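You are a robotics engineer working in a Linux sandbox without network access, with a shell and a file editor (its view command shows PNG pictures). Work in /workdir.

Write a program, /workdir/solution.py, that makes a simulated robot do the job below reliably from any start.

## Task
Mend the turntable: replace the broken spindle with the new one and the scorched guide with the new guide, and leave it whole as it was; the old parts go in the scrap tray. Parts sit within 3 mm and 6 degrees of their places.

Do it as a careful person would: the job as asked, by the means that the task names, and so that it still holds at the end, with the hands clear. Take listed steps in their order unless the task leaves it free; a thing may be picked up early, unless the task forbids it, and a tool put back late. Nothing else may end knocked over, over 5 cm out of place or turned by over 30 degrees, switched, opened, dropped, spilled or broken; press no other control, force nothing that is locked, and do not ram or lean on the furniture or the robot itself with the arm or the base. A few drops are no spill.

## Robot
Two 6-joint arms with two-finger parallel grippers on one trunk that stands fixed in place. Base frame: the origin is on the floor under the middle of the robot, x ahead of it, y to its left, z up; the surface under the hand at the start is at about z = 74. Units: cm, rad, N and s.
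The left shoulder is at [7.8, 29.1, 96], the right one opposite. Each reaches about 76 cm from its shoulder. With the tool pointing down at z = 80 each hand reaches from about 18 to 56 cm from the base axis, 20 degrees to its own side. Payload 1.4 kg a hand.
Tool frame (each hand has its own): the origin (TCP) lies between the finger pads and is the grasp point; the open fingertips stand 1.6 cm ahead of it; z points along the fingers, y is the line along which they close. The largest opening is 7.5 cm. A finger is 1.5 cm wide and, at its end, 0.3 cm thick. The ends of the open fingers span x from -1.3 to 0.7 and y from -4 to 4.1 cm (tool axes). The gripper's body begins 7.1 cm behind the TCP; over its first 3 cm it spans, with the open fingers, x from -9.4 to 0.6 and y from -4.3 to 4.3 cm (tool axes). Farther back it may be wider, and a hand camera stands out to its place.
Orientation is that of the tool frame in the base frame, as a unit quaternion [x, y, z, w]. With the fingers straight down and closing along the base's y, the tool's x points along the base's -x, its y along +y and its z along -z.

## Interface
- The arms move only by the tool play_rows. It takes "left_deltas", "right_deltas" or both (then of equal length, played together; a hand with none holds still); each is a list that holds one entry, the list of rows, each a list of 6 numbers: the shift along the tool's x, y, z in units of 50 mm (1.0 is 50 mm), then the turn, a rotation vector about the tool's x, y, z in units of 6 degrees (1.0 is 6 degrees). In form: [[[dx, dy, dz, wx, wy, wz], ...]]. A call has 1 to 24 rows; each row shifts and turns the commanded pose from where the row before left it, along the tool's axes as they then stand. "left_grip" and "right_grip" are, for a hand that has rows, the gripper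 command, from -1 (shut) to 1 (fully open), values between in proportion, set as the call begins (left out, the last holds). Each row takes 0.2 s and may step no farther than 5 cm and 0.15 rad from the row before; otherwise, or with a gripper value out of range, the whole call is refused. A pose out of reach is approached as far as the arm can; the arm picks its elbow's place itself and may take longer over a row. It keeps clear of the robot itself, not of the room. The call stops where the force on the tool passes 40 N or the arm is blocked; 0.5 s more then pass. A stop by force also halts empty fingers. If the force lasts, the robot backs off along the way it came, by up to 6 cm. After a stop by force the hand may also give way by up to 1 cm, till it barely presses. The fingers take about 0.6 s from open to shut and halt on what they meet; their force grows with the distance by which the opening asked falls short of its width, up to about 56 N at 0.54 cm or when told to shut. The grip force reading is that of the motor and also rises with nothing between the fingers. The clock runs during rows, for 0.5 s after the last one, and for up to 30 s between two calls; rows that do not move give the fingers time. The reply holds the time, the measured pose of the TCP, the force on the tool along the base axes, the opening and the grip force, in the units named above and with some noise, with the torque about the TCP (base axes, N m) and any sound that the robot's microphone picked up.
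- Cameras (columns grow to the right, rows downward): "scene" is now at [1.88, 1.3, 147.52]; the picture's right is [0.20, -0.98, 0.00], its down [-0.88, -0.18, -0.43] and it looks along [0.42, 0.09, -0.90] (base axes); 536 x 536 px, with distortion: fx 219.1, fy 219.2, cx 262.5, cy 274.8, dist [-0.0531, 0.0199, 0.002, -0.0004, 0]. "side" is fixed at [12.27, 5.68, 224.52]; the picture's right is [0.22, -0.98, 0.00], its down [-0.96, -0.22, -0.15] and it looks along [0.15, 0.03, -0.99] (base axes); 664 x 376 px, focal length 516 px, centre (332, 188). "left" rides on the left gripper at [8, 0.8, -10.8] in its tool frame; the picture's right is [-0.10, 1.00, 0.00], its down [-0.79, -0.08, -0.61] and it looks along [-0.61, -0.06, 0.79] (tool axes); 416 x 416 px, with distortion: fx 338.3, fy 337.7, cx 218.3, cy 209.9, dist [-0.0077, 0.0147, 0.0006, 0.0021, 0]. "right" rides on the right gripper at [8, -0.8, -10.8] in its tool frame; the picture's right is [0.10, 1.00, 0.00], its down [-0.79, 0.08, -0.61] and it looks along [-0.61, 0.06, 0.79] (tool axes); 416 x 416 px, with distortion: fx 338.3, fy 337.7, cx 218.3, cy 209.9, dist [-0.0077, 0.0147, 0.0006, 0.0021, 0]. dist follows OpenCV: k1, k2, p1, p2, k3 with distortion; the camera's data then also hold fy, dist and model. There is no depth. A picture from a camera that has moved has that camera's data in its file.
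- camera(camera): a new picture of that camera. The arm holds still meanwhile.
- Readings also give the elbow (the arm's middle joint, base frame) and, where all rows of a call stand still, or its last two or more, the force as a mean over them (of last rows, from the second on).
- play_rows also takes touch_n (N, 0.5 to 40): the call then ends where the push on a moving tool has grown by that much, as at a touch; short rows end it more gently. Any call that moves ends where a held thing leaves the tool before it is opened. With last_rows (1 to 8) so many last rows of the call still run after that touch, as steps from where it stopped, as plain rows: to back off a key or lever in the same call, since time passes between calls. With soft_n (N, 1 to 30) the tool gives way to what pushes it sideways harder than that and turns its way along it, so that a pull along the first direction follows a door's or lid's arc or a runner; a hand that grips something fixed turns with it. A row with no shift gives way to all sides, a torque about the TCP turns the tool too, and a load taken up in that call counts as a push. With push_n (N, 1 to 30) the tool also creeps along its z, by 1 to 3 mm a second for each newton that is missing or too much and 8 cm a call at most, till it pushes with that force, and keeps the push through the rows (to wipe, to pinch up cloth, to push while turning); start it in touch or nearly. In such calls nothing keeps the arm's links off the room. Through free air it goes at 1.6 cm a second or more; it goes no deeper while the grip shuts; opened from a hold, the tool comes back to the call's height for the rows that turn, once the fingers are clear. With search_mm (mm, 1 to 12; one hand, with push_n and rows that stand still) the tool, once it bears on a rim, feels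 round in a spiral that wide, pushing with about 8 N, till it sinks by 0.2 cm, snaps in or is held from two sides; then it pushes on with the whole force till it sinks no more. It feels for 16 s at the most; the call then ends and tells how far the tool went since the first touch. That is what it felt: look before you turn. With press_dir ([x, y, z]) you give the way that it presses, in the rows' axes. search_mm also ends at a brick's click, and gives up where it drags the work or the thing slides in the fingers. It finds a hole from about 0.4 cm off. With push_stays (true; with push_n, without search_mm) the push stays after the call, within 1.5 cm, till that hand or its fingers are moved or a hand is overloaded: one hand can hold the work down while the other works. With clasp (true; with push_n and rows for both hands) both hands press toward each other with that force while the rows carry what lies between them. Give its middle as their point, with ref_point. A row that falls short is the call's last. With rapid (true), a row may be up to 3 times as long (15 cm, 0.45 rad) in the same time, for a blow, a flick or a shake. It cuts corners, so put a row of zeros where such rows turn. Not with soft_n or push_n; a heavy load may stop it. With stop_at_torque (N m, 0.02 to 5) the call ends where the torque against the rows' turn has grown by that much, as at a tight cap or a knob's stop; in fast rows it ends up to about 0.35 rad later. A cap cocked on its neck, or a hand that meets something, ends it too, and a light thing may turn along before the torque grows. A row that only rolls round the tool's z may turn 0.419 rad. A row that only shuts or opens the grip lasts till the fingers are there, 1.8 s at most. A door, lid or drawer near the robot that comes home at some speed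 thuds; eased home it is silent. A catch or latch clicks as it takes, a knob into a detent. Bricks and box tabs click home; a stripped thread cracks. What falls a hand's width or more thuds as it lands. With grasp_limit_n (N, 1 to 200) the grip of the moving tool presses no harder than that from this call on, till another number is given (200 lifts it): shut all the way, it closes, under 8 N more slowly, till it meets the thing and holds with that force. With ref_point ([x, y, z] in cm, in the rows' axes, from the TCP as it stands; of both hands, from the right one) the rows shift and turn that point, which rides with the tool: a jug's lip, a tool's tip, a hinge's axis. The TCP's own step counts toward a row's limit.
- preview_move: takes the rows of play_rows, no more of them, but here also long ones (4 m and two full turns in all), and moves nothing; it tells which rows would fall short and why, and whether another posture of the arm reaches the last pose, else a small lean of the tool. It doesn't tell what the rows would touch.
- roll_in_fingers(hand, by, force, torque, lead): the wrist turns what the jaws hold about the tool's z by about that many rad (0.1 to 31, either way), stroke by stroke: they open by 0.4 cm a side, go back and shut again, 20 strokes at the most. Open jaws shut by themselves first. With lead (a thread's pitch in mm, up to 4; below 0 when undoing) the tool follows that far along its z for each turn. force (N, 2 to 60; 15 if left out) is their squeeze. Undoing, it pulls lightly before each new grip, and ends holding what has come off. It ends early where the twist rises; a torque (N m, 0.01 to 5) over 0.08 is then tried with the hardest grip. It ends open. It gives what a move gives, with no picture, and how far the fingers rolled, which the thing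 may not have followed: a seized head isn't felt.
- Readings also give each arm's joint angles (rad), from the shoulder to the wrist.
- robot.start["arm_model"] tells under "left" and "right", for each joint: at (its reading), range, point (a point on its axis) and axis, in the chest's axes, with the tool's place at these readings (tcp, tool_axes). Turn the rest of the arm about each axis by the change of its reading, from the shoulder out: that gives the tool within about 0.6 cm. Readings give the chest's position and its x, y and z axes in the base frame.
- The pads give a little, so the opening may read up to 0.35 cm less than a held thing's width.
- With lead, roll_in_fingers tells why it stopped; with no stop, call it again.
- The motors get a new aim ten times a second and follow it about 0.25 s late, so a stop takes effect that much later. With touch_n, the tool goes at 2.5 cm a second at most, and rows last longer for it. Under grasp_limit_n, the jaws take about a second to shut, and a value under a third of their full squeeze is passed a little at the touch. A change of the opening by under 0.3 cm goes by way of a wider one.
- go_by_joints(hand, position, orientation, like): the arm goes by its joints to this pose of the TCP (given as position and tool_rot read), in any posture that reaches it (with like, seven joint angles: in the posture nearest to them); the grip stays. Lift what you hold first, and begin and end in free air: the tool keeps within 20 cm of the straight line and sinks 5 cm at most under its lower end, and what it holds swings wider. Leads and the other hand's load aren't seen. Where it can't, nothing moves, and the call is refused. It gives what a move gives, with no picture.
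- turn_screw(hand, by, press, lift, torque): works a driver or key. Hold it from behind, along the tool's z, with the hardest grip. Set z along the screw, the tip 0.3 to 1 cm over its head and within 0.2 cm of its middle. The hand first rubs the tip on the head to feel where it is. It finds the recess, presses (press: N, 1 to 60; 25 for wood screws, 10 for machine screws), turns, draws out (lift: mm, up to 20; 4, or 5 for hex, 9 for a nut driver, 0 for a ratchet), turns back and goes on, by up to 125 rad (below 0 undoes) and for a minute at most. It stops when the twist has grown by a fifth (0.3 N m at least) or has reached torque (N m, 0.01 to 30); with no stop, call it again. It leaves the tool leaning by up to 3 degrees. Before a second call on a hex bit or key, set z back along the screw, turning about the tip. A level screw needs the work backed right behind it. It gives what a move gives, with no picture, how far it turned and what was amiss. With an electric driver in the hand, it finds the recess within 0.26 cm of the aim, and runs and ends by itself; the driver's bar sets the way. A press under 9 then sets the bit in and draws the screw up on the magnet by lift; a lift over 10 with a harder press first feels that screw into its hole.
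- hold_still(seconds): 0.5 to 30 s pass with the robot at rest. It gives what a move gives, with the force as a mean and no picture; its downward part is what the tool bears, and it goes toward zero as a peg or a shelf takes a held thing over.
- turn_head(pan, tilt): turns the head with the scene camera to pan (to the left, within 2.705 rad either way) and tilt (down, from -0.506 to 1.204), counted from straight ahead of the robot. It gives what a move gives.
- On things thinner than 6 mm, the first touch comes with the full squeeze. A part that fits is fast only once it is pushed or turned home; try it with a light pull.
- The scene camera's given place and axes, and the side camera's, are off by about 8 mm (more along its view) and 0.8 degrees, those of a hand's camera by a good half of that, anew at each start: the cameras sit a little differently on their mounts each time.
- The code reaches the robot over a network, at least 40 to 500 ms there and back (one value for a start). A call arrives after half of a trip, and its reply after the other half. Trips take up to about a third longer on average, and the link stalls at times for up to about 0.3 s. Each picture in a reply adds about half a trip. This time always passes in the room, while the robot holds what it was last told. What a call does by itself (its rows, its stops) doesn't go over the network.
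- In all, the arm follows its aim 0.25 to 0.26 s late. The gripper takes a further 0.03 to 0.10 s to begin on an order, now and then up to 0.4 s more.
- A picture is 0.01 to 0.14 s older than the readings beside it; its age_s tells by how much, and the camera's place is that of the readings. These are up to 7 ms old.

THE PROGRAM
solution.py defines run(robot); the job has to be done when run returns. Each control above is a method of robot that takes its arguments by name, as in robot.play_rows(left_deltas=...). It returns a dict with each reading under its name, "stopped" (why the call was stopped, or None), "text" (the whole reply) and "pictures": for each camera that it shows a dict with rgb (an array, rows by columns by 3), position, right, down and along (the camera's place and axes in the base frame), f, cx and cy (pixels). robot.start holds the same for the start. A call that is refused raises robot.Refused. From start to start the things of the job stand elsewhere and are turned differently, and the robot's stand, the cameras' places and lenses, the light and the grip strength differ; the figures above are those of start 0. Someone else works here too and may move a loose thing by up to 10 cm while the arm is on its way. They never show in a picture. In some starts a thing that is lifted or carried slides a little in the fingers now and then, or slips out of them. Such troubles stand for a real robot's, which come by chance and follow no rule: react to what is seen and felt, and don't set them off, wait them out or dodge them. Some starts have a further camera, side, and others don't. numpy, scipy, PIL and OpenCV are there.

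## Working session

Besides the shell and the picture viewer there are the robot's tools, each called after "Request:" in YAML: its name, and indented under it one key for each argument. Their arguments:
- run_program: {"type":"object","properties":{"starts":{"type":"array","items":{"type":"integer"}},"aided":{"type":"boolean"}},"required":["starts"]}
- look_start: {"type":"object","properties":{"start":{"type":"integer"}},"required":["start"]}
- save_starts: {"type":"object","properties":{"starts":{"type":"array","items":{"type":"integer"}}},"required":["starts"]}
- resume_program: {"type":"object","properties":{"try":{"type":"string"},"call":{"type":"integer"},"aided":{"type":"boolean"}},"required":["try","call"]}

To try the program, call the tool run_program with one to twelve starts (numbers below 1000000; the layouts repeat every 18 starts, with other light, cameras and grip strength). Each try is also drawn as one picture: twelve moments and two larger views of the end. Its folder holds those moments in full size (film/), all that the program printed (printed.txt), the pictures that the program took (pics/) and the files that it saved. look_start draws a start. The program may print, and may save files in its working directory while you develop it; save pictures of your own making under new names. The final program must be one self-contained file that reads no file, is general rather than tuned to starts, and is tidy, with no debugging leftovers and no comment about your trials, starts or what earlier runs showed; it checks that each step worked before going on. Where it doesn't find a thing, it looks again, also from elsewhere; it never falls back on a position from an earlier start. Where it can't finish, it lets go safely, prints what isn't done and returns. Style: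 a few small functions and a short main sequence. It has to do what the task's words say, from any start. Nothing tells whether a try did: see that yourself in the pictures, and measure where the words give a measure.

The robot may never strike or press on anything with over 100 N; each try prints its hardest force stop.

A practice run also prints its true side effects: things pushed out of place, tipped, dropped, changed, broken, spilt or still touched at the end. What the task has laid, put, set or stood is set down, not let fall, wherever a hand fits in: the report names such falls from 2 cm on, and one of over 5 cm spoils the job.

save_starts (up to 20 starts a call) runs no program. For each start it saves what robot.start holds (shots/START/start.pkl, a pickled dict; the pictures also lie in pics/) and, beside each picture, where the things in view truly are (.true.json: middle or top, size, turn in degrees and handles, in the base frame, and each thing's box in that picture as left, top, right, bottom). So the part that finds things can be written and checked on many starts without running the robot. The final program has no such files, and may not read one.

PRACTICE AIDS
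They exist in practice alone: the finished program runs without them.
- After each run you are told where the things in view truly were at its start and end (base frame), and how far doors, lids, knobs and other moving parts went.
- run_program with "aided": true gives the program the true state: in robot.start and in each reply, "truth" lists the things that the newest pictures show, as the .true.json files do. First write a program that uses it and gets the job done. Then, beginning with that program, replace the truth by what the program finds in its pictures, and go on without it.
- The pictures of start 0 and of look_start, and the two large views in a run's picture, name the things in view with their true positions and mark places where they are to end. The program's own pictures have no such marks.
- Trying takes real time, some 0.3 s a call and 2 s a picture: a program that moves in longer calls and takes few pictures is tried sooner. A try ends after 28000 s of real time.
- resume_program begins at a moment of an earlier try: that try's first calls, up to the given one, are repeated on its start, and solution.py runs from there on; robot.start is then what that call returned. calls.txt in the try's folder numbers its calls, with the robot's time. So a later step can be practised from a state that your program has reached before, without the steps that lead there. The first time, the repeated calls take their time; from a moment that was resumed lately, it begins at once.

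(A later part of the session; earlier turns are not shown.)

Request:
run_program:
  starts: [10,0,14,17,1,2]
  aided: true

```text
start 10: the program ran to its end; ended at 459 s after 241 calls; force stops 1, the hardest at 40 N; side effects: none; picture: runs/039_start10/film.png
truly, at the start (base frame, cm): new guide middle [46.1, 42.0, 74.7], turned -66.0 degrees; glass platter middle [48.0, 13.0, 81.1], turned -90.0 degrees; new spindle middle [31.5, -14.1, 75.2], turned -95.0 degrees; scrap top [54.5, -19.0, 74.4], turned -90.0 degrees; drilled block middle [36.2, -15.4, 74.8], turned -92.0 degrees; first new guide wheel middle [49.4, 34.7, 74.7], turned to 0.0 degrees (shut 0.0, open 360.0); scrap tray middle [54.5, -19.0, 75.5], turned -90.0 degrees
truly, at the end (base frame, cm): new guide middle [46.1, 42.0, 74.7], turned -66.0 degrees; glass platter middle [44.9, 64.0, 75.2], turned -92.0 degrees; new spindle middle [31.5, -14.1, 75.2], turned -95.0 degrees; broken spindle middle [55.2, -18.8, 75.8], turned -101.0 degrees; scrap top [54.5, -19.0, 74.4], turned -90.0 degrees; drilled block middle [36.2, -15.4, 74.8], turned -92.0 degrees; scrap tray middle [54.5, -19.0, 75.5], turned -90.0 degrees
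truly, parts that move: first new guide wheel turns from 0 (shut) to 360 (open) degrees: 0 at the start, 0 to 0 on the way, 0 at the end; third new guide wheel turns from 0 (shut) to 360 (open) degrees: -0 at the start, -0 to -0 on the way, -0 at the end; second new guide wheel turns from 0 (shut) to 360 (open) degrees: -0 at the start, -0 to -0 on the way, -0 at the end; third scorched guide wheel turns from 0 (shut) to 360 (open) degrees: 1.3 at the start, 1.3 to 1.3 on the way, 1.3 at the end; first scorched guide wheel turns from 0 (shut) to 360 (open) degrees: -3.3 at the start, -3.3 to -3.3 on the way, -3.3 at the end; second scorched guide wheel turns from 0 (shut) to 360 (open) degrees: 6.5 at the start, 6.5 to 6.5 on the way, 6.5 at the end
new spindle: there is no way to it; trying again
new spindle: there is no way to it; trying again
new spindle: there is no way to it; trying again
new spindle: there is no way to it; trying again
new spindle: there is no way to it; trying again
new spindle: there is no way to it; trying again
new spindle: there is no way to it; trying again
new spindle: there is no way to it; trying again
new spindle: there is no way to it; trying again
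new spindle: there is no way to it; trying again
EXC GiveUp('the new spindle does not get to its place')

start 0: the program ran to its end; ended at 629 s after 306 calls; force stops 0; side effects: none; picture: runs/039_start0/film.png
truly, at the start (base frame, cm): new guide middle [32.1, 41.1, 74.7], turned -68.0 degrees; glass platter middle [38.0, 8.0, 81.1], turned -90.0 degrees; new spindle middle [25.0, -9.6, 75.4], turned 23.0 degrees; scrap top [44.5, -24.0, 74.4], turned -90.0 degrees; drilled block middle [26.5, -17.0, 74.8], turned -90.0 degrees; first new guide wheel middle [35.2, 33.7, 74.7], turned to 0.0 degrees (shut 0.0, open 360.0); scrap tray middle [44.5, -24.0, 75.5], turned -90.0 degrees
truly, at the end (base frame, cm): new guide middle [38.0, 8.0, 79.2], turned -40.0 degrees; glass platter middle [37.9, 8.0, 81.1], turned -91.0 degrees; new spindle middle [38.0, 7.8, 79.0], turned -91.0 degrees; broken spindle middle [45.1, -24.5, 75.8], turned -92.0 degrees; scorched guide middle [44.8, -24.0, 75.1], turned -45.0 degrees; scrap top [44.5, -24.0, 74.4], turned -90.0 degrees; drilled block middle [26.5, -17.0, 74.8], turned -90.0 degrees; scrap tray middle [44.5, -24.0, 75.5], turned -90.0 degrees
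truly, parts that move: first new guide wheel turns from 0 (shut) to 360 (open) degrees: 0 at the start, 0 to 0.6 on the way, 0.6 at the end; third new guide wheel turns from 0 (shut) to 360 (open) degrees: -0 at the start, -0 to 1.6 on the way, 1.6 at the end; second new guide wheel turns from 0 (shut) to 360 (open) degrees: -0 at the start, -1 to -0 on the way, -0.7 at the end; third scorched guide wheel turns from 0 (shut) to 360 (open) degrees: 1 at the start, 1 to 3.7 on the way, 3.7 at the end; first scorched guide wheel turns from 0 (shut) to 360 (open) degrees: -0.4 at the start, -0.4 to -0.4 on the way, -0.4 at the end; second scorched guide wheel turns from 0 (shut) to 360 (open) degrees: -7 at the start, -8.9 to -6.5 on the way, -8.9 at the end

start 14: the program ran to its end; ended at 678 s after 358 calls; force stops 0; side effects: none; picture: runs/039_start14/film.png
truly, at the start (base frame, cm): new guide middle [41.1, 33.1, 74.7], turned -84.0 degrees; glass platter middle [43.0, 3.0, 81.1], turned -90.0 degrees; new spindle middle [29.4, -15.5, 75.4], turned 115.0 degrees; scrap top [49.5, -29.0, 74.4], turned -90.0 degrees; drilled block middle [31.5, -22.0, 74.8], turned -90.0 degrees; first new guide wheel middle [41.9, 25.2, 74.7], turned to -0.0 degrees (shut 0.0, open 360.0); third new guide wheel middle [33.8, 36.4, 74.7], turned to -0.0 degrees (shut 0.0, open 360.0); scrap tray middle [49.5, -29.0, 75.5], turned -90.0 degrees; second new guide wheel middle [47.6, 37.8, 74.7], turned to -0.0 degrees (shut 0.0, open 360.0)
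truly, at the end (base frame, cm): new guide middle [42.9, 3.0, 79.2], turned -40.0 degrees; glass platter middle [43.0, 3.0, 81.1], turned -90.0 degrees; new spindle middle [43.0, 2.8, 79.0], turned -90.0 degrees; broken spindle middle [50.2, -29.3, 75.8], turned -92.0 degrees; scorched guide middle [49.9, -28.7, 75.1], turned -45.0 degrees; scrap top [49.5, -29.0, 74.4], turned -90.0 degrees; drilled block middle [31.5, -22.0, 74.8], turned -90.0 degrees; third scorched guide wheel middle [42.2, -30.7, 75.1], turned to -5.9 degrees (shut 0.0, open 360.0); scrap tray middle [49.5, -29.0, 75.5], turned -90.0 degrees
truly, parts that move: first new guide wheel turns from 0 (shut) to 360 (open) degrees: -0 at the start, -0 to 1.1 on the way, 1.1 at the end; third new guide wheel turns from 0 (shut) to 360 (open) degrees: -0 at the start, -1.5 to -0 on the way, -1.5 at the end; second new guide wheel turns from 0 (shut) to 360 (open) degrees: -0 at the start, -0 to 1.9 on the way, 1.9 at the end; third scorched guide wheel turns from 0 (shut) to 360 (open) degrees: -0.2 at the start, -5.9 to -0.2 on the way, -5.9 at the end; first scorched guide wheel turns from 0 (shut) to 360 (open) degrees: -0.4 at the start, -0.4 to 2.9 on the way, 2.9 at the end; second scorched guide wheel turns from 0 (shut) to 360 (open) degrees: 2.5 at the start, 0.5 to 3.5 on the way, 0.5 at the end

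start 17: the program ran to its end; ended at 568 s after 233 calls; force stops 0; side effects: none; picture: runs/039_start17/film.png
truly, at the start (base frame, cm): new guide middle [36.5, 46.1, 74.7], turned -64.0 degrees; glass platter middle [43.0, 13.0, 81.1], turned -90.0 degrees; new spindle middle [29.5, -10.4, 75.4], turned -122.0 degrees; scorched guide middle [43.0, 13.0, 79.2], turned -40.0 degrees; scrap top [49.5, -19.0, 74.4], turned -90.0 degrees; drilled block middle [28.6, -14.9, 74.8], turned -85.0 degrees; first new guide wheel middle [39.9, 38.9, 74.7], turned to -0.0 degrees (shut 0.0, open 360.0); scrap tray middle [49.5, -19.0, 75.5], turned -90.0 degrees
truly, at the end (base frame, cm): new guide middle [36.5, 46.1, 74.7], turned -64.0 degrees; glass platter middle [43.1, 13.4, 81.1], turned -94.0 degrees; new spindle middle [29.5, -10.4, 75.4], turned -122.0 degrees; scorched guide middle [43.2, 12.9, 79.2], turned -40.0 degrees; scrap top [49.5, -19.0, 74.4], turned -90.0 degrees; drilled block middle [28.6, -14.9, 74.8], turned -85.0 degrees; scrap tray middle [49.5, -19.0, 75.5], turned -90.0 degrees; leaflet middle [73.9, 24.5, 87.3], turned -74.0 degrees
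truly, parts that move: first new guide wheel turns from 0 (shut) to 360 (open) degrees: -0 at the start, -0 to -0 on the way, -0 at the end; third new guide wheel turns from 0 (shut) to 360 (open) degrees: -0 at the start, -0 to -0 on the way, -0 at the end; second new guide wheel turns from 0 (shut) to 360 (open) degrees: -0 at the start, -0 to -0 on the way, -0 at the end
glass platter: it is not between the fingers; trying again
glass platter: it is not between the fingers; trying again
glass platter: it is not between the fingers; trying again
glass platter: it is not between the fingers; trying again
glass platter: it is not between the fingers; trying again
glass platter: it is not between the fingers; trying again
glass platter: it is not between the fingers; trying again
glass platter: it is not between the fingers; trying again
glass platter: it is not between the fingers; trying again
glass platter: it is not between the fingers; trying again
EXC GiveUp('the glass platter does not get to its place')

start 1: the program ran to its end; ended at 1479 s after 694 calls; force stops 0; side effects: none; picture: runs/039_start1/film.png
truly, at the start (base frame, cm): new guide middle [35.4, 44.6, 74.7], turned -94.0 degrees; glass platter middle [38.0, 13.0, 81.1], turned -90.0 degrees; new spindle middle [25.9, -21.1, 75.4], turned -16.0 degrees; scorched guide middle [38.0, 13.0, 79.2], turned -40.0 degrees; scrap top [44.5, -19.0, 74.4], turned -90.0 degrees; drilled block middle [26.5, -12.0, 74.8], turned -90.0 degrees; first new guide wheel middle [34.8, 36.7, 74.7], turned to -0.0 degrees (shut 0.0, open 360.0); scrap tray middle [44.5, -19.0, 75.5], turned -90.0 degrees; second new guide wheel middle [42.6, 48.1, 74.7], turned to -0.0 degrees (shut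 0.0, open 360.0)
truly, at the end (base frame, cm): new guide middle [38.0, 13.0, 79.2], turned -41.0 degrees; glass platter middle [40.8, 71.0, 75.2], turned -91.0 degrees; new spindle middle [38.0, 12.8, 79.0], turned -90.0 degrees; broken spindle middle [44.8, -18.9, 75.8], turned -89.0 degrees; scorched guide middle [44.8, -19.0, 75.1], turned -45.0 degrees; scrap top [44.5, -19.0, 74.4], turned -90.0 degrees; third scorched guide wheel middle [37.1, -21.1, 75.1], turned to 9.8 degrees (shut 0.0, open 360.0); drilled block middle [26.5, -12.0, 74.8], turned -90.0 degrees; scrap tray middle [44.5, -19.0, 75.5], turned -90.0 degrees; first scorched guide wheel middle [50.5, -24.7, 75.1], turned to 1.5 degrees (shut 0.0, open 360.0); first new guide wheel middle [44.1, 7.8, 79.2], turned to 0.4 degrees (shut 0.0, open 360.0); third new guide wheel middle [30.5, 10.4, 79.2], turned to 2.9 degrees (shut 0.0, open 360.0)
truly, parts that move: first new guide wheel turns from 0 (shut) to 360 (open) degrees: -0 at the start, -2.4 to 0.4 on the way, 0.4 at the end; second new guide wheel turns from 0 (shut) to 360 (open) degrees: -0 at the start, -1.7 to -0 on the way, -1.5 at the end; third new guide wheel turns from 0 (shut) to 360 (open) degrees: -0 at the start, -0 to 2.9 on the way, 2.9 at the end; third scorched guide wheel turns from 0 (shut) to 360 (open) degrees: 9.6 at the start, 8.7 to 9.8 on the way, 9.8 at the end; second scorched guide wheel turns from 0 (shut) to 360 (open) degrees: 3.3 at the start, 2 to 3.3 on the way, 2 at the end; first scorched guide wheel turns from 0 (shut) to 360 (open) degrees: 2 at the start, 1.5 to 2.2 on the way, 1.5 at the end
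glass platter: it is not to be seen in the fingers; trying again
glass platter: it is not to be seen in the fingers; trying again
glass platter: it is not to be seen in the fingers; trying again
glass platter: it is not to be seen in the fingers; trying again
glass platter: it is not to be seen in the fingers; trying again
glass platter: it is not to be seen in the fingers; trying again
glass platter: it is not to be seen in the fingers; trying again
glass platter: it is not to be seen in the fingers; trying again
glass platter: it is not to be seen in the fingers; trying again
glass platter: it is not to be seen in the fingers; trying again
EXC GiveUp('the glass platter does not get to its place')

start 2: the program ran to its end; ended at 544 s after 284 calls; force stops 0; side effects: none; picture: runs/039_start2/film.png
truly, at the start (base frame, cm): new guide middle [41.9, 36.5, 74.7], turned -67.0 degrees; glass platter middle [48.0, 3.0, 81.1], turned -90.0 degrees; new spindle middle [34.4, -19.8, 75.4], turned -156.0 degrees; scrap top [54.5, -29.0, 74.4], turned -90.0 degrees; drilled block middle [38.1, -22.5, 74.8], turned -89.0 degrees; scrap tray middle [54.5, -29.0, 75.5], turned -90.0 degrees; first new guide wheel middle [45.0, 29.1, 74.7], turned to 0.0 degrees (shut 0.0, open 360.0)
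truly, at the end (base frame, cm): new guide middle [48.0, 3.1, 79.2], turned -39.0 degrees; glass platter middle [48.0, 3.2, 81.1], turned -92.0 degrees; new spindle middle [48.0, 2.8, 79.0], turned -90.0 degrees; broken spindle middle [55.3, -28.8, 75.8], turned -89.0 degrees; scorched guide middle [54.8, -29.0, 75.1], turned -45.0 degrees; scrap top [54.5, -29.0, 74.4], turned -90.0 degrees; drilled block middle [38.1, -22.5, 74.8], turned -89.0 degrees; second scorched guide wheel middle [56.9, -21.3, 75.1], turned to -10.0 degrees (shut 0.0, open 360.0); third scorched guide wheel middle [47.1, -31.0, 75.1], turned to 1.5 degrees (shut 0.0, open 360.0); scrap tray middle [54.5, -29.0, 75.5], turned -90.0 degrees; first scorched guide wheel middle [60.5, -34.6, 75.1], turned to -2.0 degrees (shut 0.0, open 360.0); leaflet middle [81.1, 15.0, 87.3], turned -94.0 degrees
truly, parts that move: first new guide wheel turns from 0 (shut) to 360 (open) degrees: 0 at the start, -1.2 to 0 on the way, -0.2 at the end; third new guide wheel turns from 0 (shut) to 360 (open) degrees: -0 at the start, -0 to 0.7 on the way, 0.7 at the end; second new guide wheel turns from 0 (shut) to 360 (open) degrees: -0 at the start, -0.9 to 0.8 on the way, 0.8 at the end; third scorched guide wheel turns from 0 (shut) to 360 (open) degrees: 0.3 at the start, 0.3 to 1.5 on the way, 1.5 at the end; first scorched guide wheel turns from 0 (shut) to 360 (open) degrees: -2.8 at the start, -2.8 to -1.6 on the way, -2 at the end; second scorched guide wheel turns from 0 (shut) to 360 (open) degrees: 3 at the start, -10 to 3 on the way, -10 at the end
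glass platter: it is not between the fingers; trying again
```

```bash
cd /workdir && sed -n 23,62p runs/039_start17/dbg.txt | cut -c1-150
```

```text
===== set_platter_aside 34
#36 t68 l to [ 31.7  38.2 100.9] err [0.01 0.11 0.08] [ 0.1 -0.1  0.1] trim 3 Fz -0.7 w 7.49   
   pic 38 l new guide OK 0.97/156 chi 0 [36.72 46.55 74.72] yaw 55.7 tilt 0.3  TRUE [36.5, 46.1, 74.7] -64.0 0
#39 t72 l to [32. 42. 97.] err [ 0.06 -0.03 -0.22] [ 0.2  0.1 -0. ] trim 2 Fz -1.0 w 7.49   
#40 t77 r to [35.2  4.8 99.7] err [-0.2   0.15 -0.13] [-0.   0.3  0.4] trim 3 Fz -2.1 w 7.49   
   pic 42 r glass platter OK 1.00/76 chi 0 [43.72 13.2  82.27] yaw -0.1 tilt 0.3 rel [0.16 0.   3.26] TRUE [43.0, 13.0, 81.1] -90.0 0
#43 t81 l to [ 28.5  47.7 102.4] err [-0.11  0.05  0.13] [ 0.4 -0.1 -0.2] trim 2 Fz 0.3 w 7.49   
#46 t85 l to [ 24.8  56.  102.4] err [-0.19 -0.05 -0.09] [0.2 0.3 0.3] trim 5 Fz -2.9 w 7.49   
#49 t92 r to [ 32. -42.  97.] err [-0.09 -0.06 -0.06] [ 0.1  0.4 -0.1] trim 4 Fz 0.2 w 7.49   
#52 t100 l to [35.6  1.3 86. ] err [-0.21 -0.08 -0.15] [0.2 0.1 0. ] trim 5 Fz -0.7 w 2.39   
#53 t103 l to [36.8  2.2 83.8] err [ 0.04 -0.13  0.05] [-0.1  0.  -0.2] trim 3 Fz 0.2 w 2.39   
#54 t105 l to [37.5  2.8 82.2] err [-0.02 -0.03  0.06] [-0.   0.  -0.1] trim 3 Fz 0.9 w 2.39   
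>> glass platter: it is not between the fingers; trying again
#57 t116 l to [36.2  2.2 88.6] err [ 0.06  0.1  -0.12] [-0.1  0.2  0.5] trim 2 Fz 0.3 w 2.43   
#58 t121 l to [32. 42. 97.] err [-0.19  0.07  0.09] [0.1 0.  0. ] trim 2 Fz 0.0 w 2.43   
#59 t126 r to [ 34.6   5.6 100.1] err [0.08 0.47 0.07] [ 0.9 -0.3  0.2] trim 4 Fz 2.7 w 7.49   
   pic 61 r glass platter OK 1.00/55 chi 5 [43.9  13.63 82.38] yaw -0.8 tilt 0.7 rel [0.22 0.43 3.36] TRUE [43.0, 13.4, 81.1] -90.0 0
#62 t130 l to [ 28.6  47.7 102.4] err [-0.05  0.11  0.07] [ 0.4 -0.2 -0. ] trim 3 Fz -0.2 w 2.43   
#65 t134 l to [ 24.9  56.1 102.4] err [-0.05  0.06 -0.15] [-0.2  0.3  0.2] trim 3 Fz 0.3 w 2.43   
#68 t141 r to [ 32. -42.  97.] err [-0.35 -0.   -0.05] [0.  0.7 0.4] trim 3 Fz -0.4 w 7.49   
#71 t149 l to [35.6  1.8 86. ] err [-0.28 -0.18  0.04] [-0.1  0.3 -0.3] trim 3 Fz 0.0 w 2.43   
#72 t151 l to [36.8  2.7 83.7] err [ 0.02 -0.2   0.05] [-0.5 -0.   0.1] trim 2 Fz -0.2 w 2.43   
#73 t153 l to [36.8  2.7 83.7] err [-0.08 -0.06 -0.02] [-0.2  0.2 -0. ] trim 3 Fz -0.5 w 2.43   
#74 t155 l to [37.6  3.3 82.2] err [ 0.02 -0.08 -0.01] [ 0.1  0.2 -0.3] trim 3 Fz 1.0 w 2.43   
>> glass platter: it is not between the fingers; trying again
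#77 t167 l to [36.2  2.4 88.5] err [ 0.1   0.13 -0.23] [-0.1  0.2  0.3] trim 5 Fz -0.5 w 2.43   
#78 t171 l to [32. 42. 97.] err [-0.05  0.22 -0.08] [0.4 0.1 0. ] trim 3 Fz -0.8 w 2.43   
#79 t177 r to [ 34.7   5.9 100.1] err [-0.04  0.11 -0.05] [ 0.6  0.  -0.2] trim 4 Fz -1.9 w 7.49   
   pic 81 r glass platter OK 1.00/57 chi 4 [44.01 13.75 82.39] yaw -1.4 tilt 0.6 rel [0.27 0.52 3.37] TRUE [43.0, 13.5, 81.1] -90.0 0
#82 t181 l to [ 28.7  47.7 102.4] err [-0.17 -0.    0.11] [ 0.4 -0.  -0.1] trim 3 Fz 0.1 w 2.43   
#85 t185 l to [ 24.9  56.1 102.4] err [-0.05  0.06 -0.11] [0.3 0.  0.4] trim 5 Fz -2.6 w 2.43   
#88 t192 r to [ 32. -42.  97.] err [-0.2   0.1   0.04] [-0.2  0.7  0.2] trim 4 Fz -1.3 w 7.49   
#91 t200 l to [35.6  2.1 86. ] err [-0.18 -0.17 -0.18] [-0.   0.2 -0. ] trim 5 Fz -0.4 w 2.43   
#92 t202 l to [36.8  2.9 83.8] err [ 0.12 -0.13  0.02] [-0.2 -0.1  0. ] trim 3 Fz -0.6 w 2.43   
#93 t205 l to [37.6  3.5 82.2] err [-0.03 -0.11 -0.02] [-0.1  0.  -0.1] trim 3 Fz 0.6 w 2.43   
>> glass platter: it is not between the fingers; trying again
#96 t216 l to [36.1  2.6 88.5] err [ 0.03  0.13 -0.07] [0.  0.3 0. ] trim 3 Fz -1.1 w 2.39   
#97 t221 l to [32. 42. 97.] err [-0.03  0.01  0.05] [0.2 0.2 0. ] trim 2 Fz -0.6 w 2.39   
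#98 t226 r to [ 34.7   6.  100. ] err [-0.03  0.17 -0.04] [ 0.4 -0.1 -0. ] trim 5 Fz -1.7 w 7.49   
   pic 100 r glass platter OK 1.00/56 chi 3 [44.11 13.8  82.47] yaw -1.9 tilt 0.8 rel [0.34 0.52 3.44] TRUE [43.0, 13.5, 81.1] -90.0 0
```

```bash
cd /workdir && awk '/===== put_platter/{f=1} f' runs/039_start1/dbg.txt | head -34 | cut -c1-150 | awk '!/NO/||n++<4'; grep -n "STOP" -B3 -A2 runs/039_start10/dbg.txt | cut -c1-200; grep -m1 -B8 -A4 "no way" runs/039_start10/dbg.txt | cut -c1-150
```

```text
===== put_platter_back 280
#281 t506 r to [ 32. -42.  97.] err [-0.51 -0.07  0.1 ] [ 0.   0.5 -0.1] trim 10 Fz 0.9 w 1.92   
#282 t509 l to [32.5 59.4 95.3] err [0.1  0.05 0.4 ] [ 0.7 -0.6 -0.2] trim 2 Fz -0.8 w 1.89   
   pic 284 l glass platter OK 0.99/71 chi 0 [37.7  66.5  76.19] yaw 2.0 tilt 1.7  TRUE [38.6, 66.2, 75.2] -92.0 0
#286 t520 r to [ 31.8 -20.9 104.2] err [-0.09 -0.06 -0.3 ] [ 0.1  0.2 -0.6] trim 7 Fz -1.5 w 1.92   
   pic 288 r base OK* 0.90/111 chi 1 [37.19 13.08 79.01] yaw 0.6 tilt 0.1  
   pic 288 r new spindle NO 0.33/35 chi 0 [37.2  13.11 80.63] yaw -90.0 tilt 0.9 rel [0.01 0.03 1.62] TRUE [38.0, 12.8, 79.0] -90.0 0
#290 t527 l to [29.9 54.6 80.4] err [ 0.19  0.01 -0.04] [-0.2 -0.   0.1] trim 3 Fz 1.1 w 2.4   
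#291 t530 l to [31.  55.4 78. ] err [0.21 0.01 0.01] [ 0.   0.1 -0.3] trim 5 Fz 0.0 w 2.4   
#292 t531 l to [31.  55.4 78. ] err [ 0.11 -0.07 -0.08] [ 0.1 -0.  -0.3] trim 4 Fz -1.1 w 2.4   
#293 t533 l to [31.7 56.  76.5] err [ 0.08 -0.03  0.01] [ 0.1 -0.  -0.2] trim 4 Fz 0.7 w 2.4   
#295 t540 l to [31.8 56.  79. ] err [-0.07 -0.22  0.01] [-0.5  0.5 -0.5] trim 11 Fz -5.3 w 0.42   
#296 t542 l to [31.8 56.  80.7] err [-0.05 -0.07 -0.06] [-0.2  0.4 -0.3] trim 12 Fz -4.9 w 0.42   
#299 t554 l to [31.2  2.6 86.4] err [0.25 0.29 0.03] [-0.3 -0.1  0.4] trim 9 Fz -5.2 w 0.42   
   pic 301 r base OK* 1.00/49 chi 1 [37.18 13.08 79.01] yaw 0.5 tilt 0.1  
   pic 301 r new spindle NO 0.17/14 chi 0 [37.2  13.11 80.63] yaw -90.1 tilt 0.9 rel [0.02 0.03 1.62] TRUE [38.0, 12.8, 79.0] -90.0 0
   pic 301 r glass platter NO 1.00/16 chi 0 [37.37 13.39 86.46] yaw 0.9 tilt 0.3 rel [0.2  0.32 7.45] TRUE [38.3, 13.5, 85.0] -91.0 1
   pic 301 r glass platter NO 1.00/16 chi 0 [37.37 13.39 86.46] yaw 0.9 tilt 0.3 rel [0.2  0.32 7.45] TRUE [38.3, 13.5, 85.0] -91.0 1
   pic 303 r base OK* 1.00/50 chi 0 [37.18 13.08 79.01] yaw 0.5 tilt 0.1  
   pic 305 r base OK* 1.00/50 chi 0 [37.18 13.08 79.01] yaw 0.5 tilt 0.1  
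   pic 307 r base OK* 1.00/50 chi 0 [37.18 13.08 79.01] yaw 0.5 tilt 0.1  
72-   pic 105 r new spindle OK 0.90/92 chi 1 [ 29.38 -13.92  76.01] yaw 12.7 tilt 57.7  TRUE [31.5, -14.1, 75.2] -95.0 57
73-   pic 107 r new spindle OK 1.00/102 chi 0 [ 29.4  -13.93  76.05] yaw -107.3 tilt 57.8  TRUE [31.5, -14.1, 75.2] -95.0 57
74-#108 t208 r to [ 32. -42.  97.] err [-0.16 -0.15 -0.12] [-0.2  0.3  0.3] trim 3 Fz -0.5 w 5.58   
75:#111 t215 l to [ 25.7 -14.7  79.2] err [5.51 5.57 1.88] [-1.   5.   1.1] trim 0 Fz 0.4 w 7.04  STOP None 
76->> new spindle: there is no way to it; trying again
77:#114 t219 l to [29.  -9.6 86.7] err [ 2.27  0.35 -5.28] [-0.1 -0.3  0.3] trim 0 Fz -0.4 w 7.04  STOP None 
78-#115 t224 l to [32. 42. 97.] err [-0.3  -0.13  0.26] [ 1.  -0.1  0.6] trim 11 Fz -2.2 w 7.04   
79-#116 t228 r to [ 28.3 -13.6  85.3] err [-0.14  0.03 -0.07] [ 0.1  0.2 -0.2] trim 5 Fz -0.3 w 5.58   
80-   pic 118 r new spindle OK 1.00/104 chi 3 [ 29.36 -14.    76.07] yaw -107.5 tilt 57.8  TRUE [31.5, -14.1, 75.2] -95.0 57
81-#119 t234 r to [ 32. -42.  97.] err [-0.27 -0.1  -0.17] [0.1 0.3 0.3] trim 2 Fz 0.2 w 5.58   
82:#123 t242 l to [ 25.7 -14.8  79.2] err [5.53 5.39 1.35] [-0.5  5.4  0.7] trim 0 Fz 0.4 w 7.04  STOP None 
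83->> new spindle: there is no way to it; trying again
84:#126 t245 l to [29.  -9.9 86.2] err [ 2.26  0.49 -5.6 ] [-0.1 -0.1  0. ] trim 0 Fz 0.5 w 7.04  STOP None 
85-#127 t250 l to [32. 42. 97.] err [-0.68  0.17  0.54] [ 1.4 -0.1  1. ] trim 20 Fz 0.4 w 7.04   
86-#128 t254 r to [ 28.3 -13.7  85.3] err [0.13 0.08 0.19] [ 0.2  0.2 -0.3] trim 3 Fz 0.2 w 5.58   
87-   pic 130 r new spindle OK 1.00/104 chi 1 [ 29.37 -14.02  76.1 ] yaw -107.5 tilt 57.8  TRUE [31.5, -14.1, 75.2] -95.0 57
88-#131 t260 r to [ 32. -42.  97.] err [-0.06  0.14 -0.01] [-0.   0.2  0.4] trim 2 Fz -0.1 w 5.58   
89:#135 t268 l to [ 25.7 -14.8  79.2] err [7.8  9.19 1.79] [7.6 2.5 2.8] trim 0 Fz 2.6 w 7.07  STOP None 
90->> new spindle: there is no way to it; trying again
91-#138 t274 l to [31.2 -6.6 86.5] err [ 0.28  0.17 -0.03] [ 0.3 -0.2  0.3] trim 1 Fz 0.5 w 7.04   
--
93-#140 t283 r to [ 28.3 -13.7  85.3] err [0.06 0.19 0.03] [ 0.1  0.2 -0.5] trim 7 Fz -0.1 w 5.58   
94-   pic 142 r new spindle OK 1.00/106 chi 0 [ 29.37 -14.03  76.12] yaw -107.6 tilt 57.9  TRUE [31.5, -14.1, 75.2] -95.0 57
95-#143 t289 r to [ 32. -42.  97.] err [-0.34  0.08 -0.14] [-0.2  0.2  0.6] trim 4 Fz -1.3 w 5.58   
96:#146 t296 l to [ 25.7 -14.8  79.3] err [5.6  5.85 2.04] [-0.7  5.3  1. ] trim 0 Fz 1.3 w 7.04  STOP None 
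97->> new spindle: there is no way to it; trying again
98:#149 t299 l to [29.1 -9.5 86.9] err [ 2.21  0.5  -5.55] [-0.1 -0.3  0.2] trim 0 Fz 0.0 w 7.04  STOP None 
99:#151 t302 l to [32. 42. 97.] err [  1.21 -47.93 -15.46] [ 13.6 -35.8 -10.1] trim 0 Fz 0.9 w 7.04  STOP stopped in row 4 (left hand): the force on the tool passed its limit at 40 N (the readings are
100-#153 t310 r to [ 26.6 -24.2  91.9] err [-0.07 -0.12 -0.07] [-0.3  0.1  0. ] trim 3 Fz -0.4 w 5.58   
101-   pic 155 r new spindle OK 0.97/112 chi 1 [ 29.38 -14.03  76.14] yaw -107.5 tilt 58.0  TRUE [31.5, -14.1, 75.2] -95.0 57
102-#157 t319 r to [ 32. -42.  97.] err [-0.15  0.02 -0.02] [-0.2  0.2  0.2] trim 6 Fz -0.4 w 5.58   
103:#161 t323 l to [ 25.7 -14.8  79.3] err [5.59 6.53 1.49] [-0.8  6.1  1.4] trim 0 Fz 0.4 w 7.04  STOP None 
104->> new spindle: there is no way to it; trying again
105:#164 t326 l to [29.1 -8.9 86.4] err [ 2.2   0.27 -4.93] [-0.  -0.3  0.5] trim 0 Fz -0.2 w 7.04  STOP None 
106-#165 t332 l to [32. 42. 97.] err [-0.68 -0.31  0.18] [ 0.1 -0.8  0.7] trim 26 Fz -2.5 w 7.04   
107-#166 t336 r to [ 28.3 -13.7  85.4] err [-0.09  0.29  0.02] [ 0.3  0.3 -0.4] trim 7 Fz 0.1 w 5.58   
108-   pic 168 r new spindle OK 1.00/106 chi 0 [ 29.38 -14.03  76.15] yaw -107.5 tilt 58.0  TRUE [31.5, -14.1, 75.2] -95.0 57
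109-#169 t342 r to [ 32. -42.  97.] err [-0.3  -0.04 -0.12] [-0.5  0.2  0.5] trim 12 Fz 1.6 w 5.58   
110:#173 t350 l to [ 25.7 -14.8  79.3] err [5.6  4.52 1.49] [-0.4  4.7  0.7] trim 0 Fz 0.8 w 7.04  STOP None 
111->> new spindle: there is no way to it; trying again
112:#176 t353 l to [ 29.1 -10.9  86.4] err [ 2.22  0.62 -5.61] [0.1 0.1 0.1] trim 0 Fz 0.9 w 7.04  STOP None 
113-#177 t358 l to [32. 42. 97.] err [-0.72  0.09  0.13] [ 0.9 -0.5  0.9] trim 25 Fz -0.4 w 7.04   
114-#178 t362 r to [ 28.3 -13.7  85.4] err [ 0.04  0.27 -0.31] [ 0.2  0.1 -0.1] trim 11 Fz -0.3 w 5.58   
115-   pic 180 r new spindle OK 1.00/106 chi 1 [ 29.37 -14.04  76.15] yaw -107.5 tilt 58.0  TRUE [31.5, -14.1, 75.2] -95.0 57
116-#181 t368 r to [ 32. -42.  97.] err [-0.22 -0.31  0.01] [-0.5  0.   0.5] trim 12 Fz 1.5 w 5.58   
117:#185 t376 l to [ 25.7 -14.9  79.3] err [5.54 5.07 1.33] [-0.5  5.3  0.5] trim 0 Fz 0.5 w 7.04  STOP None 
118->> new spindle: there is no way to it; trying again
119:#188 t379 l to [ 29.  -10.3  86.3] err [ 2.24  0.55 -5.42] [ 0.2 -0.   0.2] trim 0 Fz -0.2 w 7.04  STOP None 
120-#189 t385 l to [32. 42. 97.] err [-0.56  0.06  0.05] [ 0.8 -0.5  0.8] trim 21 Fz -1.1 w 7.04   
121-#190 t389 r to [ 28.3 -13.8  85.4] err [-0.03  0.26  0.1 ] [ 0.4  0.2 -0.5] trim 10 Fz -0.4 w 5.58   
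122-   pic 192 r new spindle OK 1.00/106 chi 0 [ 29.37 -14.03  76.16] yaw -107.5 tilt 58.1  TRUE [31.5, -14.1, 75.2] -95.0 57
123-#193 t395 r to [ 32. -42.  97.] err [-0.04 -0.09 -0.01] [-0.5 -0.1  0.2] trim 11 Fz -1.1 w 5.58   
124:#197 t403 l to [ 25.7 -14.9  79.3] err [5.54 5.2  1.27] [-0.4  5.2  0.4] trim 0 Fz 0.2 w 7.04  STOP None 
125->> new spindle: there is no way to it; trying again
126:#200 t406 l to [ 29.  -10.2  86.2] err [ 2.25  0.56 -5.5 ] [ 0.1 -0.1  0.1] trim 0 Fz 0.4 w 7.04  STOP None 
127-#201 t411 l to [32. 42. 97.] err [-0.75  0.05  0.27] [ 0.7 -0.5  1. ] trim 25 Fz 0.1 w 7.04   
128-#202 t415 r to [ 28.3 -13.7  85.4] err [ 0.01 -0.04 -0.04] [ 0.4  0.3 -0.9] trim 11 Fz -0.6 w 5.58   
129-   pic 204 r new spindle OK 1.00/104 chi 0 [ 29.37 -14.03  76.16] yaw -107.5 tilt 58.1  TRUE [31.5, -14.1, 75.2] -95.0 57
130-#205 t421 r to [ 32. -42.  97.] err [-0.23 -0.01  0.28] [-0.4  0.   0.5] trim 12 Fz -0.5 w 5.58   
131:#209 t429 l to [ 25.7 -14.9  79.3] err [5.54 5.55 1.58] [-0.7  5.3  0.6] trim 0 Fz 0.1 w 7.04  STOP None 
132->> new spindle: there is no way to it; trying again
133:#212 t432 l to [29.  -9.8 86.5] err [ 2.26  0.39 -5.1 ] [-0.  -0.2  0.5] trim 0 Fz 0.1 w 7.04  STOP None 
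134-#213 t438 l to [32. 42. 97.] err [-0.53 -0.19  0.02] [ 0.4 -0.6  0.7] trim 25 Fz -1.0 w 7.04   
135-#214 t442 r to [ 28.3 -13.7  85.4] err [-0.    0.33 -0.15] [ 0.2  0.3 -0.3] trim 10 Fz -0.3 w 5.58   
136-   pic 216 r new spindle OK 1.00/106 chi 0 [ 29.37 -14.04  76.17] yaw -107.5 tilt 58.1  TRUE [31.5, -14.1, 75.2] -95.0 57
137-#217 t448 r to [ 32. -42.  97.] err [-0.03 -0.31  0.17] [-0.5 -0.1  0.4] trim 8 Fz -0.8 w 5.58   
138:#221 t456 l to [ 25.7 -14.9  79.3] err [5.53 5.12 1.47] [-0.4  4.9  0.6] trim 0 Fz 1.1 w 7.04  STOP None 
139->> new spindle: there is no way to it; trying again
140:#224 t459 l to [ 29.  -10.3  86.4] err [ 2.24  0.56 -5.63] [-0. -0.  0.] trim 0 Fz 0.2 w 7.04  STOP None 
141-Traceback (most recent call last):
142-  File "solution.py", line 1628, in run
   pic 99 r broken spindle OK 0.78/52 chi 12 [ 53.92 -18.42  77.12] yaw -99.9 tilt 1.8  TRUE [55.2, -18.8, 75.8] -101.0 0
#100 t197 r to [ 42.2 -20.6 101.3] err [ 0.08 -0.23 -0.11] [ 0.1  0.1 -0.3] trim 3 Fz -1.0 w 5.58   
   pic 102 r scrap tray OK 0.82/83 chi 2 [ 53.88 -18.8   77.01] yaw 0.4 tilt 0.1  TRUE [54.5, -19.0, 75.5] -90.0 0
#103 t201 r to [ 28.2 -15.8  96.3] err [-0.16  0.23  0.05] [ 0.2  0.3 -0.5] trim 6 Fz 0.3 w 5.58   
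   pic 105 r new spindle OK 0.90/92 chi 1 [ 29.38 -13.92  76.01] yaw 12.7 tilt 57.7  TRUE [31.5, -14.1, 75.2] -95.0 57
   pic 107 r new spindle OK 1.00/102 chi 0 [ 29.4  -13.93  76.05] yaw -107.3 tilt 57.8  TRUE [31.5, -14.1, 75.2] -95.0 57
#108 t208 r to [ 32. -42.  97.] err [-0.16 -0.15 -0.12] [-0.2  0.3  0.3] trim 3 Fz -0.5 w 5.58   
#111 t215 l to [ 25.7 -14.7  79.2] err [5.51 5.57 1.88] [-1.   5.   1.1] trim 0 Fz 0.4 w 7.04  STOP None 
>> new spindle: there is no way to it; trying again
#114 t219 l to [29.  -9.6 86.7] err [ 2.27  0.35 -5.28] [-0.1 -0.3  0.3] trim 0 Fz -0.4 w 7.04  STOP None 
#115 t224 l to [32. 42. 97.] err [-0.3  -0.13  0.26] [ 1.  -0.1  0.6] trim 11 Fz -2.2 w 7.04   
#116 t228 r to [ 28.3 -13.6  85.3] err [-0.14  0.03 -0.07] [ 0.1  0.2 -0.2] trim 5 Fz -0.3 w 5.58   
   pic 118 r new spindle OK 1.00/104 chi 3 [ 29.36 -14.    76.07] yaw -107.5 tilt 57.8  TRUE [31.5, -14.1, 75.2] -95.0 57
```

```bash
cd /workdir; wc -l src/*; cat src/j_handle.py
```

```text
   10 src/0_head.py
   87 src/a_geometry.py
  221 src/b_fit.py
   91 src/c_shapes.py
   54 src/d_kinematics.py
  108 src/e_belief.py
  191 src/f_arm.py
  139 src/g_bench.py
  197 src/h_things.py
  130 src/i_find.py
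  201 src/j_handle.py
  143 src/k_main.py
 1572 total


# ---------------------------------------------------------------- picking and placing

LEAST_ROOM = 0.12
SLIDES = (([0.05, 0.03, 0.05], [0.3, 0.6, 0.15]), ([0.3, 0.1, 0.3], [3, 6, 1]), ([0.6, 0.2, 0.6], [8, 18, 5]))
Plan = namedtuple("Plan", "arm grasp goal")


class Retry(Exception):
    """A step did not work and is to be begun again."""


def need(condition, trouble):
    if not condition:
        raise Retry(trouble)


def in_fingers(tool, cm, degrees):
    """Doubt about a part's pose, given along and about the axes of the tool that holds it."""
    slopes = adjoint(tool @ shift(PAD))
    return slopes @ spread(cm, degrees) @ slopes.T


def hand_fits(bench, arm, part, pose, grasp):
    """Whether the open hand has room at a part with this pose; toward the fingertips it needs less."""
    tool = pose @ grasp.tool
    hand = bench.arm_balls(arm, tool, hand_balls(grasp.opening))
    hand[:, 3] += np.minimum(0.1 * norm(hand[:, :3] - tool[:3, 3], axis=1), 1.3) - 0.35
    return bench.gap(arm, hand, [part, bench.other(arm)]) > 0


def carrying_way(bench, part, plan):
    """Balls for the arm and its load at each pose of a free way from the part to its goal; empty if none."""
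    hand = np.r_[hand_balls(plan.grasp.widths[1]), placed(inv(plan.grasp.tool), part.balls)]
    start, end = (up(part.lift) @ pose @ plan.grasp.tool for pose in (part.pose, plan.goal))
    way = bench.route(plan.arm, start, end, hand, [part, bench.other(plan.arm)])
    stations = [up(-part.lift) @ start, *way, up(-part.lift) @ end, up(3) @ end] if way else []
    return [bench.arm_balls(plan.arm, pose, hand) for pose in plan.arm.path(stations, 5.0)]


def ways_to_hold(bench, part, pose, goals, arms):
    """Arms and grasps that suit both the pose and a goal, those that leave the joints most room first."""
    options = []
    turns = [norm(to_twist(inv(pose) @ goal)[3:]) for goal in goals]
    for (rank, arm), grasp in product(enumerate(arms), part.grasps):
        room = min(arm.room(pose @ grasp.tool), 0.5)
        if room > LEAST_ROOM and hand_fits(bench, arm, part, pose, grasp):
            for goal, angle in zip(goals, turns):
                least = min(room, arm.room(goal @ grasp.tool))
                if least > LEAST_ROOM:
                    options.append((grasp.cost + 0.02 * angle + 0.2 * rank - least, Plan(arm, grasp, goal)))
    plans = (plan for _, plan in sorted(options, key=lambda option: option[0]))
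    return (plan for plan in plans if hand_fits(bench, plan.arm, part, plan.goal, plan.grasp))


def make_plan(bench, part, goals, arms):
    plans = islice(ways_to_hold(bench, part, part.pose, goals, arms), 30)
    return next((plan for plan in plans if carrying_way(bench, part, plan)), None)


class Transfer:
    """One hand takes one part from where it lies to a goal."""

    def __init__(self, bench, part, plan):
        self.bench, self.part, self.plan = bench, part, plan
        self.origin, self.droop = part.pose, 0.0
        self.arm, self.grasp, self.goal = plan
        self.helper, self.free_trim = bench.other(self.arm), self.arm.trim
        self.watchers = [self.arm if role == "holder" else self.helper for role in part.watchers]

    def holds(self):
        return self.part.holder is self.arm and self.grasp.widths[0] < self.arm.opening < self.grasp.widths[1]

    def check(self):
        """Makes sure that the part is still held, and follows how it hangs."""
        need(self.holds(), "it is not between the fingers")
        part, tool, before = self.part, self.grasp.tool, self.droop
        self.droop = -np.sign(tool[:2, 1] @ tool[:2, 3]) * part.droop(self.arm.opening)
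        part.anchor = shift(PAD) @ turn("x", self.droop - before) @ shift(-PAD) @ part.anchor

    def post_helper(self):
        """Stands the other hand's camera over the base, clear of the way that this hand is going to take."""
        bench, helper, point = self.bench, self.helper, self.bench.base.point + UP
        way, distance = carrying_way(bench, self.part, self.plan), self.part.distance + 4
        views = chain([helper.pose] * bool(faces(helper, point, distance)), bench.viewpoints(helper, point, distance, 62))
        clear = (view for view in views if clearance(bench.arm_balls(helper, view), np.concatenate(way)) > 4
                 and clearance(sight_line(helper, view, point), way[-2]) > 1)
        posted = (near(helper.pose, view, 0.01, 0.1) or bench.travel(helper, view) for view in islice(clear, 6))
        if helper in self.watchers and any(posted):
            bench.see_hub(bench.look(helper))
        else:
            bench.park(helper)

    def reach(self):
        """Brings the open fingers round the part, looking on the way whether it is still there."""
        bench, arm, part, tool = self.bench, self.arm, self.part, self.grasp.tool
        arm.grip(self.grasp.opening)
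        need(bench.travel(arm, part.pose @ tool @ up(-4.5)), "there is no way to it")
        for back in (1.8, 0):
            need(arm not in self.watchers or bench.see(bench.look(arm), part), "it has been moved")
            arm.settle(part.pose @ tool @ up(-back), 0.2, tries=3, step=0.6)
        need(near(arm.pose, part.pose @ tool, 0.6, 3), "the hand is blocked")

    def pick(self):
        arm, part, tool = self.arm, self.part, self.grasp.tool
        self.reach()
        self.origin, self.free_trim = part.pose, arm.trim
        arm.grip(0, part.force)
        start = arm.pose
        caught = from_twist(to_twist(inv(start) @ part.pose @ tool) * [1, 0, 1, 0, 1, 0])
        part.put(start @ caught @ inv(tool), in_fingers(tool, [0.3, 0.1, 0.25], [3, 3, 1.3 if part.weight else 3]), arm)
        self.check()
        arm.load = (apply(part.local, -1.5 * UP), part.weight)
        for height in (0.6 * part.lift,) * bool(part.weight) + tuple(part.lift + np.arange(3)):
            self.move(up(height) @ self.origin, step=0.4)
            if height >= part.lift and part.point[2] > self.origin[2, 3] + part.lift - 1:
                return
        raise Retry("it does not come loose")

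    def watch(self, picture):
        """Sees how the part sits in the fingers, allowing for a slide if it is not where it was."""
        before = self.bench.belief.covariance.copy()
        for cm, degrees in SLIDES:
            self.part.loosen(in_fingers(inv(self.part.local), cm, degrees))
            if self.bench.see(picture, self.part):
                return True
        self.bench.belief.covariance = before
        return False

    def glance(self):
        if self.arm in self.watchers:
            self.watch(self.bench.look(self.arm))

    def move(self, pose, **options):
        self.arm.move(pose @ inv(self.part.local), **options)
        self.check()

    def carry(self, pose):
        arrived = self.bench.travel(self.arm, pose @ inv(self.part.local), 1.5 if self.part.weight else 2.0)
        self.check()
        need(arrived, "its way is blocked")

    def steer(self, goal):
        """Holds the part where the shoulder can swing it down onto the goal while the other joints stick."""
        arm, part, goal = self.arm, self.part, goal @ self.part.foot
        for _ in range(8):
            foot = part.pose @ part.foot
            hover, landing = arm.swung(goal, goal[2, 3] + part.hover), arm.swung(foot, goal[2, 3])
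            if near(landing, goal, 0.07, 1.5) and near(foot, hover, 0.35, 3):
                return
            pose = (arm.nudged(foot, hover[:3, 3]) if near(landing, goal, 0.6, 1.4) else hover) @ inv(part.foot)
            need(arm.room(pose @ inv(part.local)) > 0.02, "it sits askew in the fingers")
            self.move(pose, step=0.5)

    def align(self, seat):
        """Steers the part over its seat on the base by pictures that show both."""
        bench, seen = self.bench, 0
        for looker in islice(cycle(self.watchers[::-1]), 6):
            picture = bench.look(looker)
            bench.see_hub(picture)
            if self.watch(picture):
                seen += 1
                self.steer(up(self.part.entry) @ bench.base.pose @ seat)
            if seen == 3:
                break
        need(seen, "it is not to be seen in the fingers")

    def lower(self, goal):
        self.move(self.arm.swung(self.part.pose, goal[2, 3] - 0.2), step=0.25, press=1.0)

    def set_down(self, goal):
        self.carry(up(self.part.lift) @ goal)
        self.glance()
        self.move(self.arm.swung(goal, goal[2, 3] + 1.2), step=0.5)
        self.lower(goal)

    def insert(self, seat):
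        """Tells whether the part has gone home; if not, it is lifted off again."""
        arm, part = self.arm, self.part
        self.align(seat)
        home = self.bench.base.pose @ seat
        self.lower(up(part.entry) @ home)
        if part.entry and part.point[2] < home[2, 3] + part.entry:
            self.move(arm.nudged(part.pose @ part.foot, (home @ part.foot)[:3, 3]) @ inv(part.foot),
                      step=0.25, press=part.press)
        if near(part.pose, home, 0.5 if part.entry else 0.7, 8):
            return True
        self.move(arm.nudged(part.pose, np.r_[part.point[:2], home[2, 3] + part.entry + part.hover]), step=0.25)
        return False

    def release(self):
        """Lets the support take the part over, opens the fingers and draws them away."""
        arm, part, pose = self.arm, self.part, self.arm.pose
        if part.holder:
            part.put(part.pose, spread(0.4, 3))
        if arm.load[1]:
            arm.load, arm.trim = NO_LOAD, self.free_trim
            arm.move(pose, press=0)
        arm.grip(self.grasp.opening)
        arm.move(pose @ up(-2.5), up(3) @ pose @ up(-3.5), step=0.6)
```

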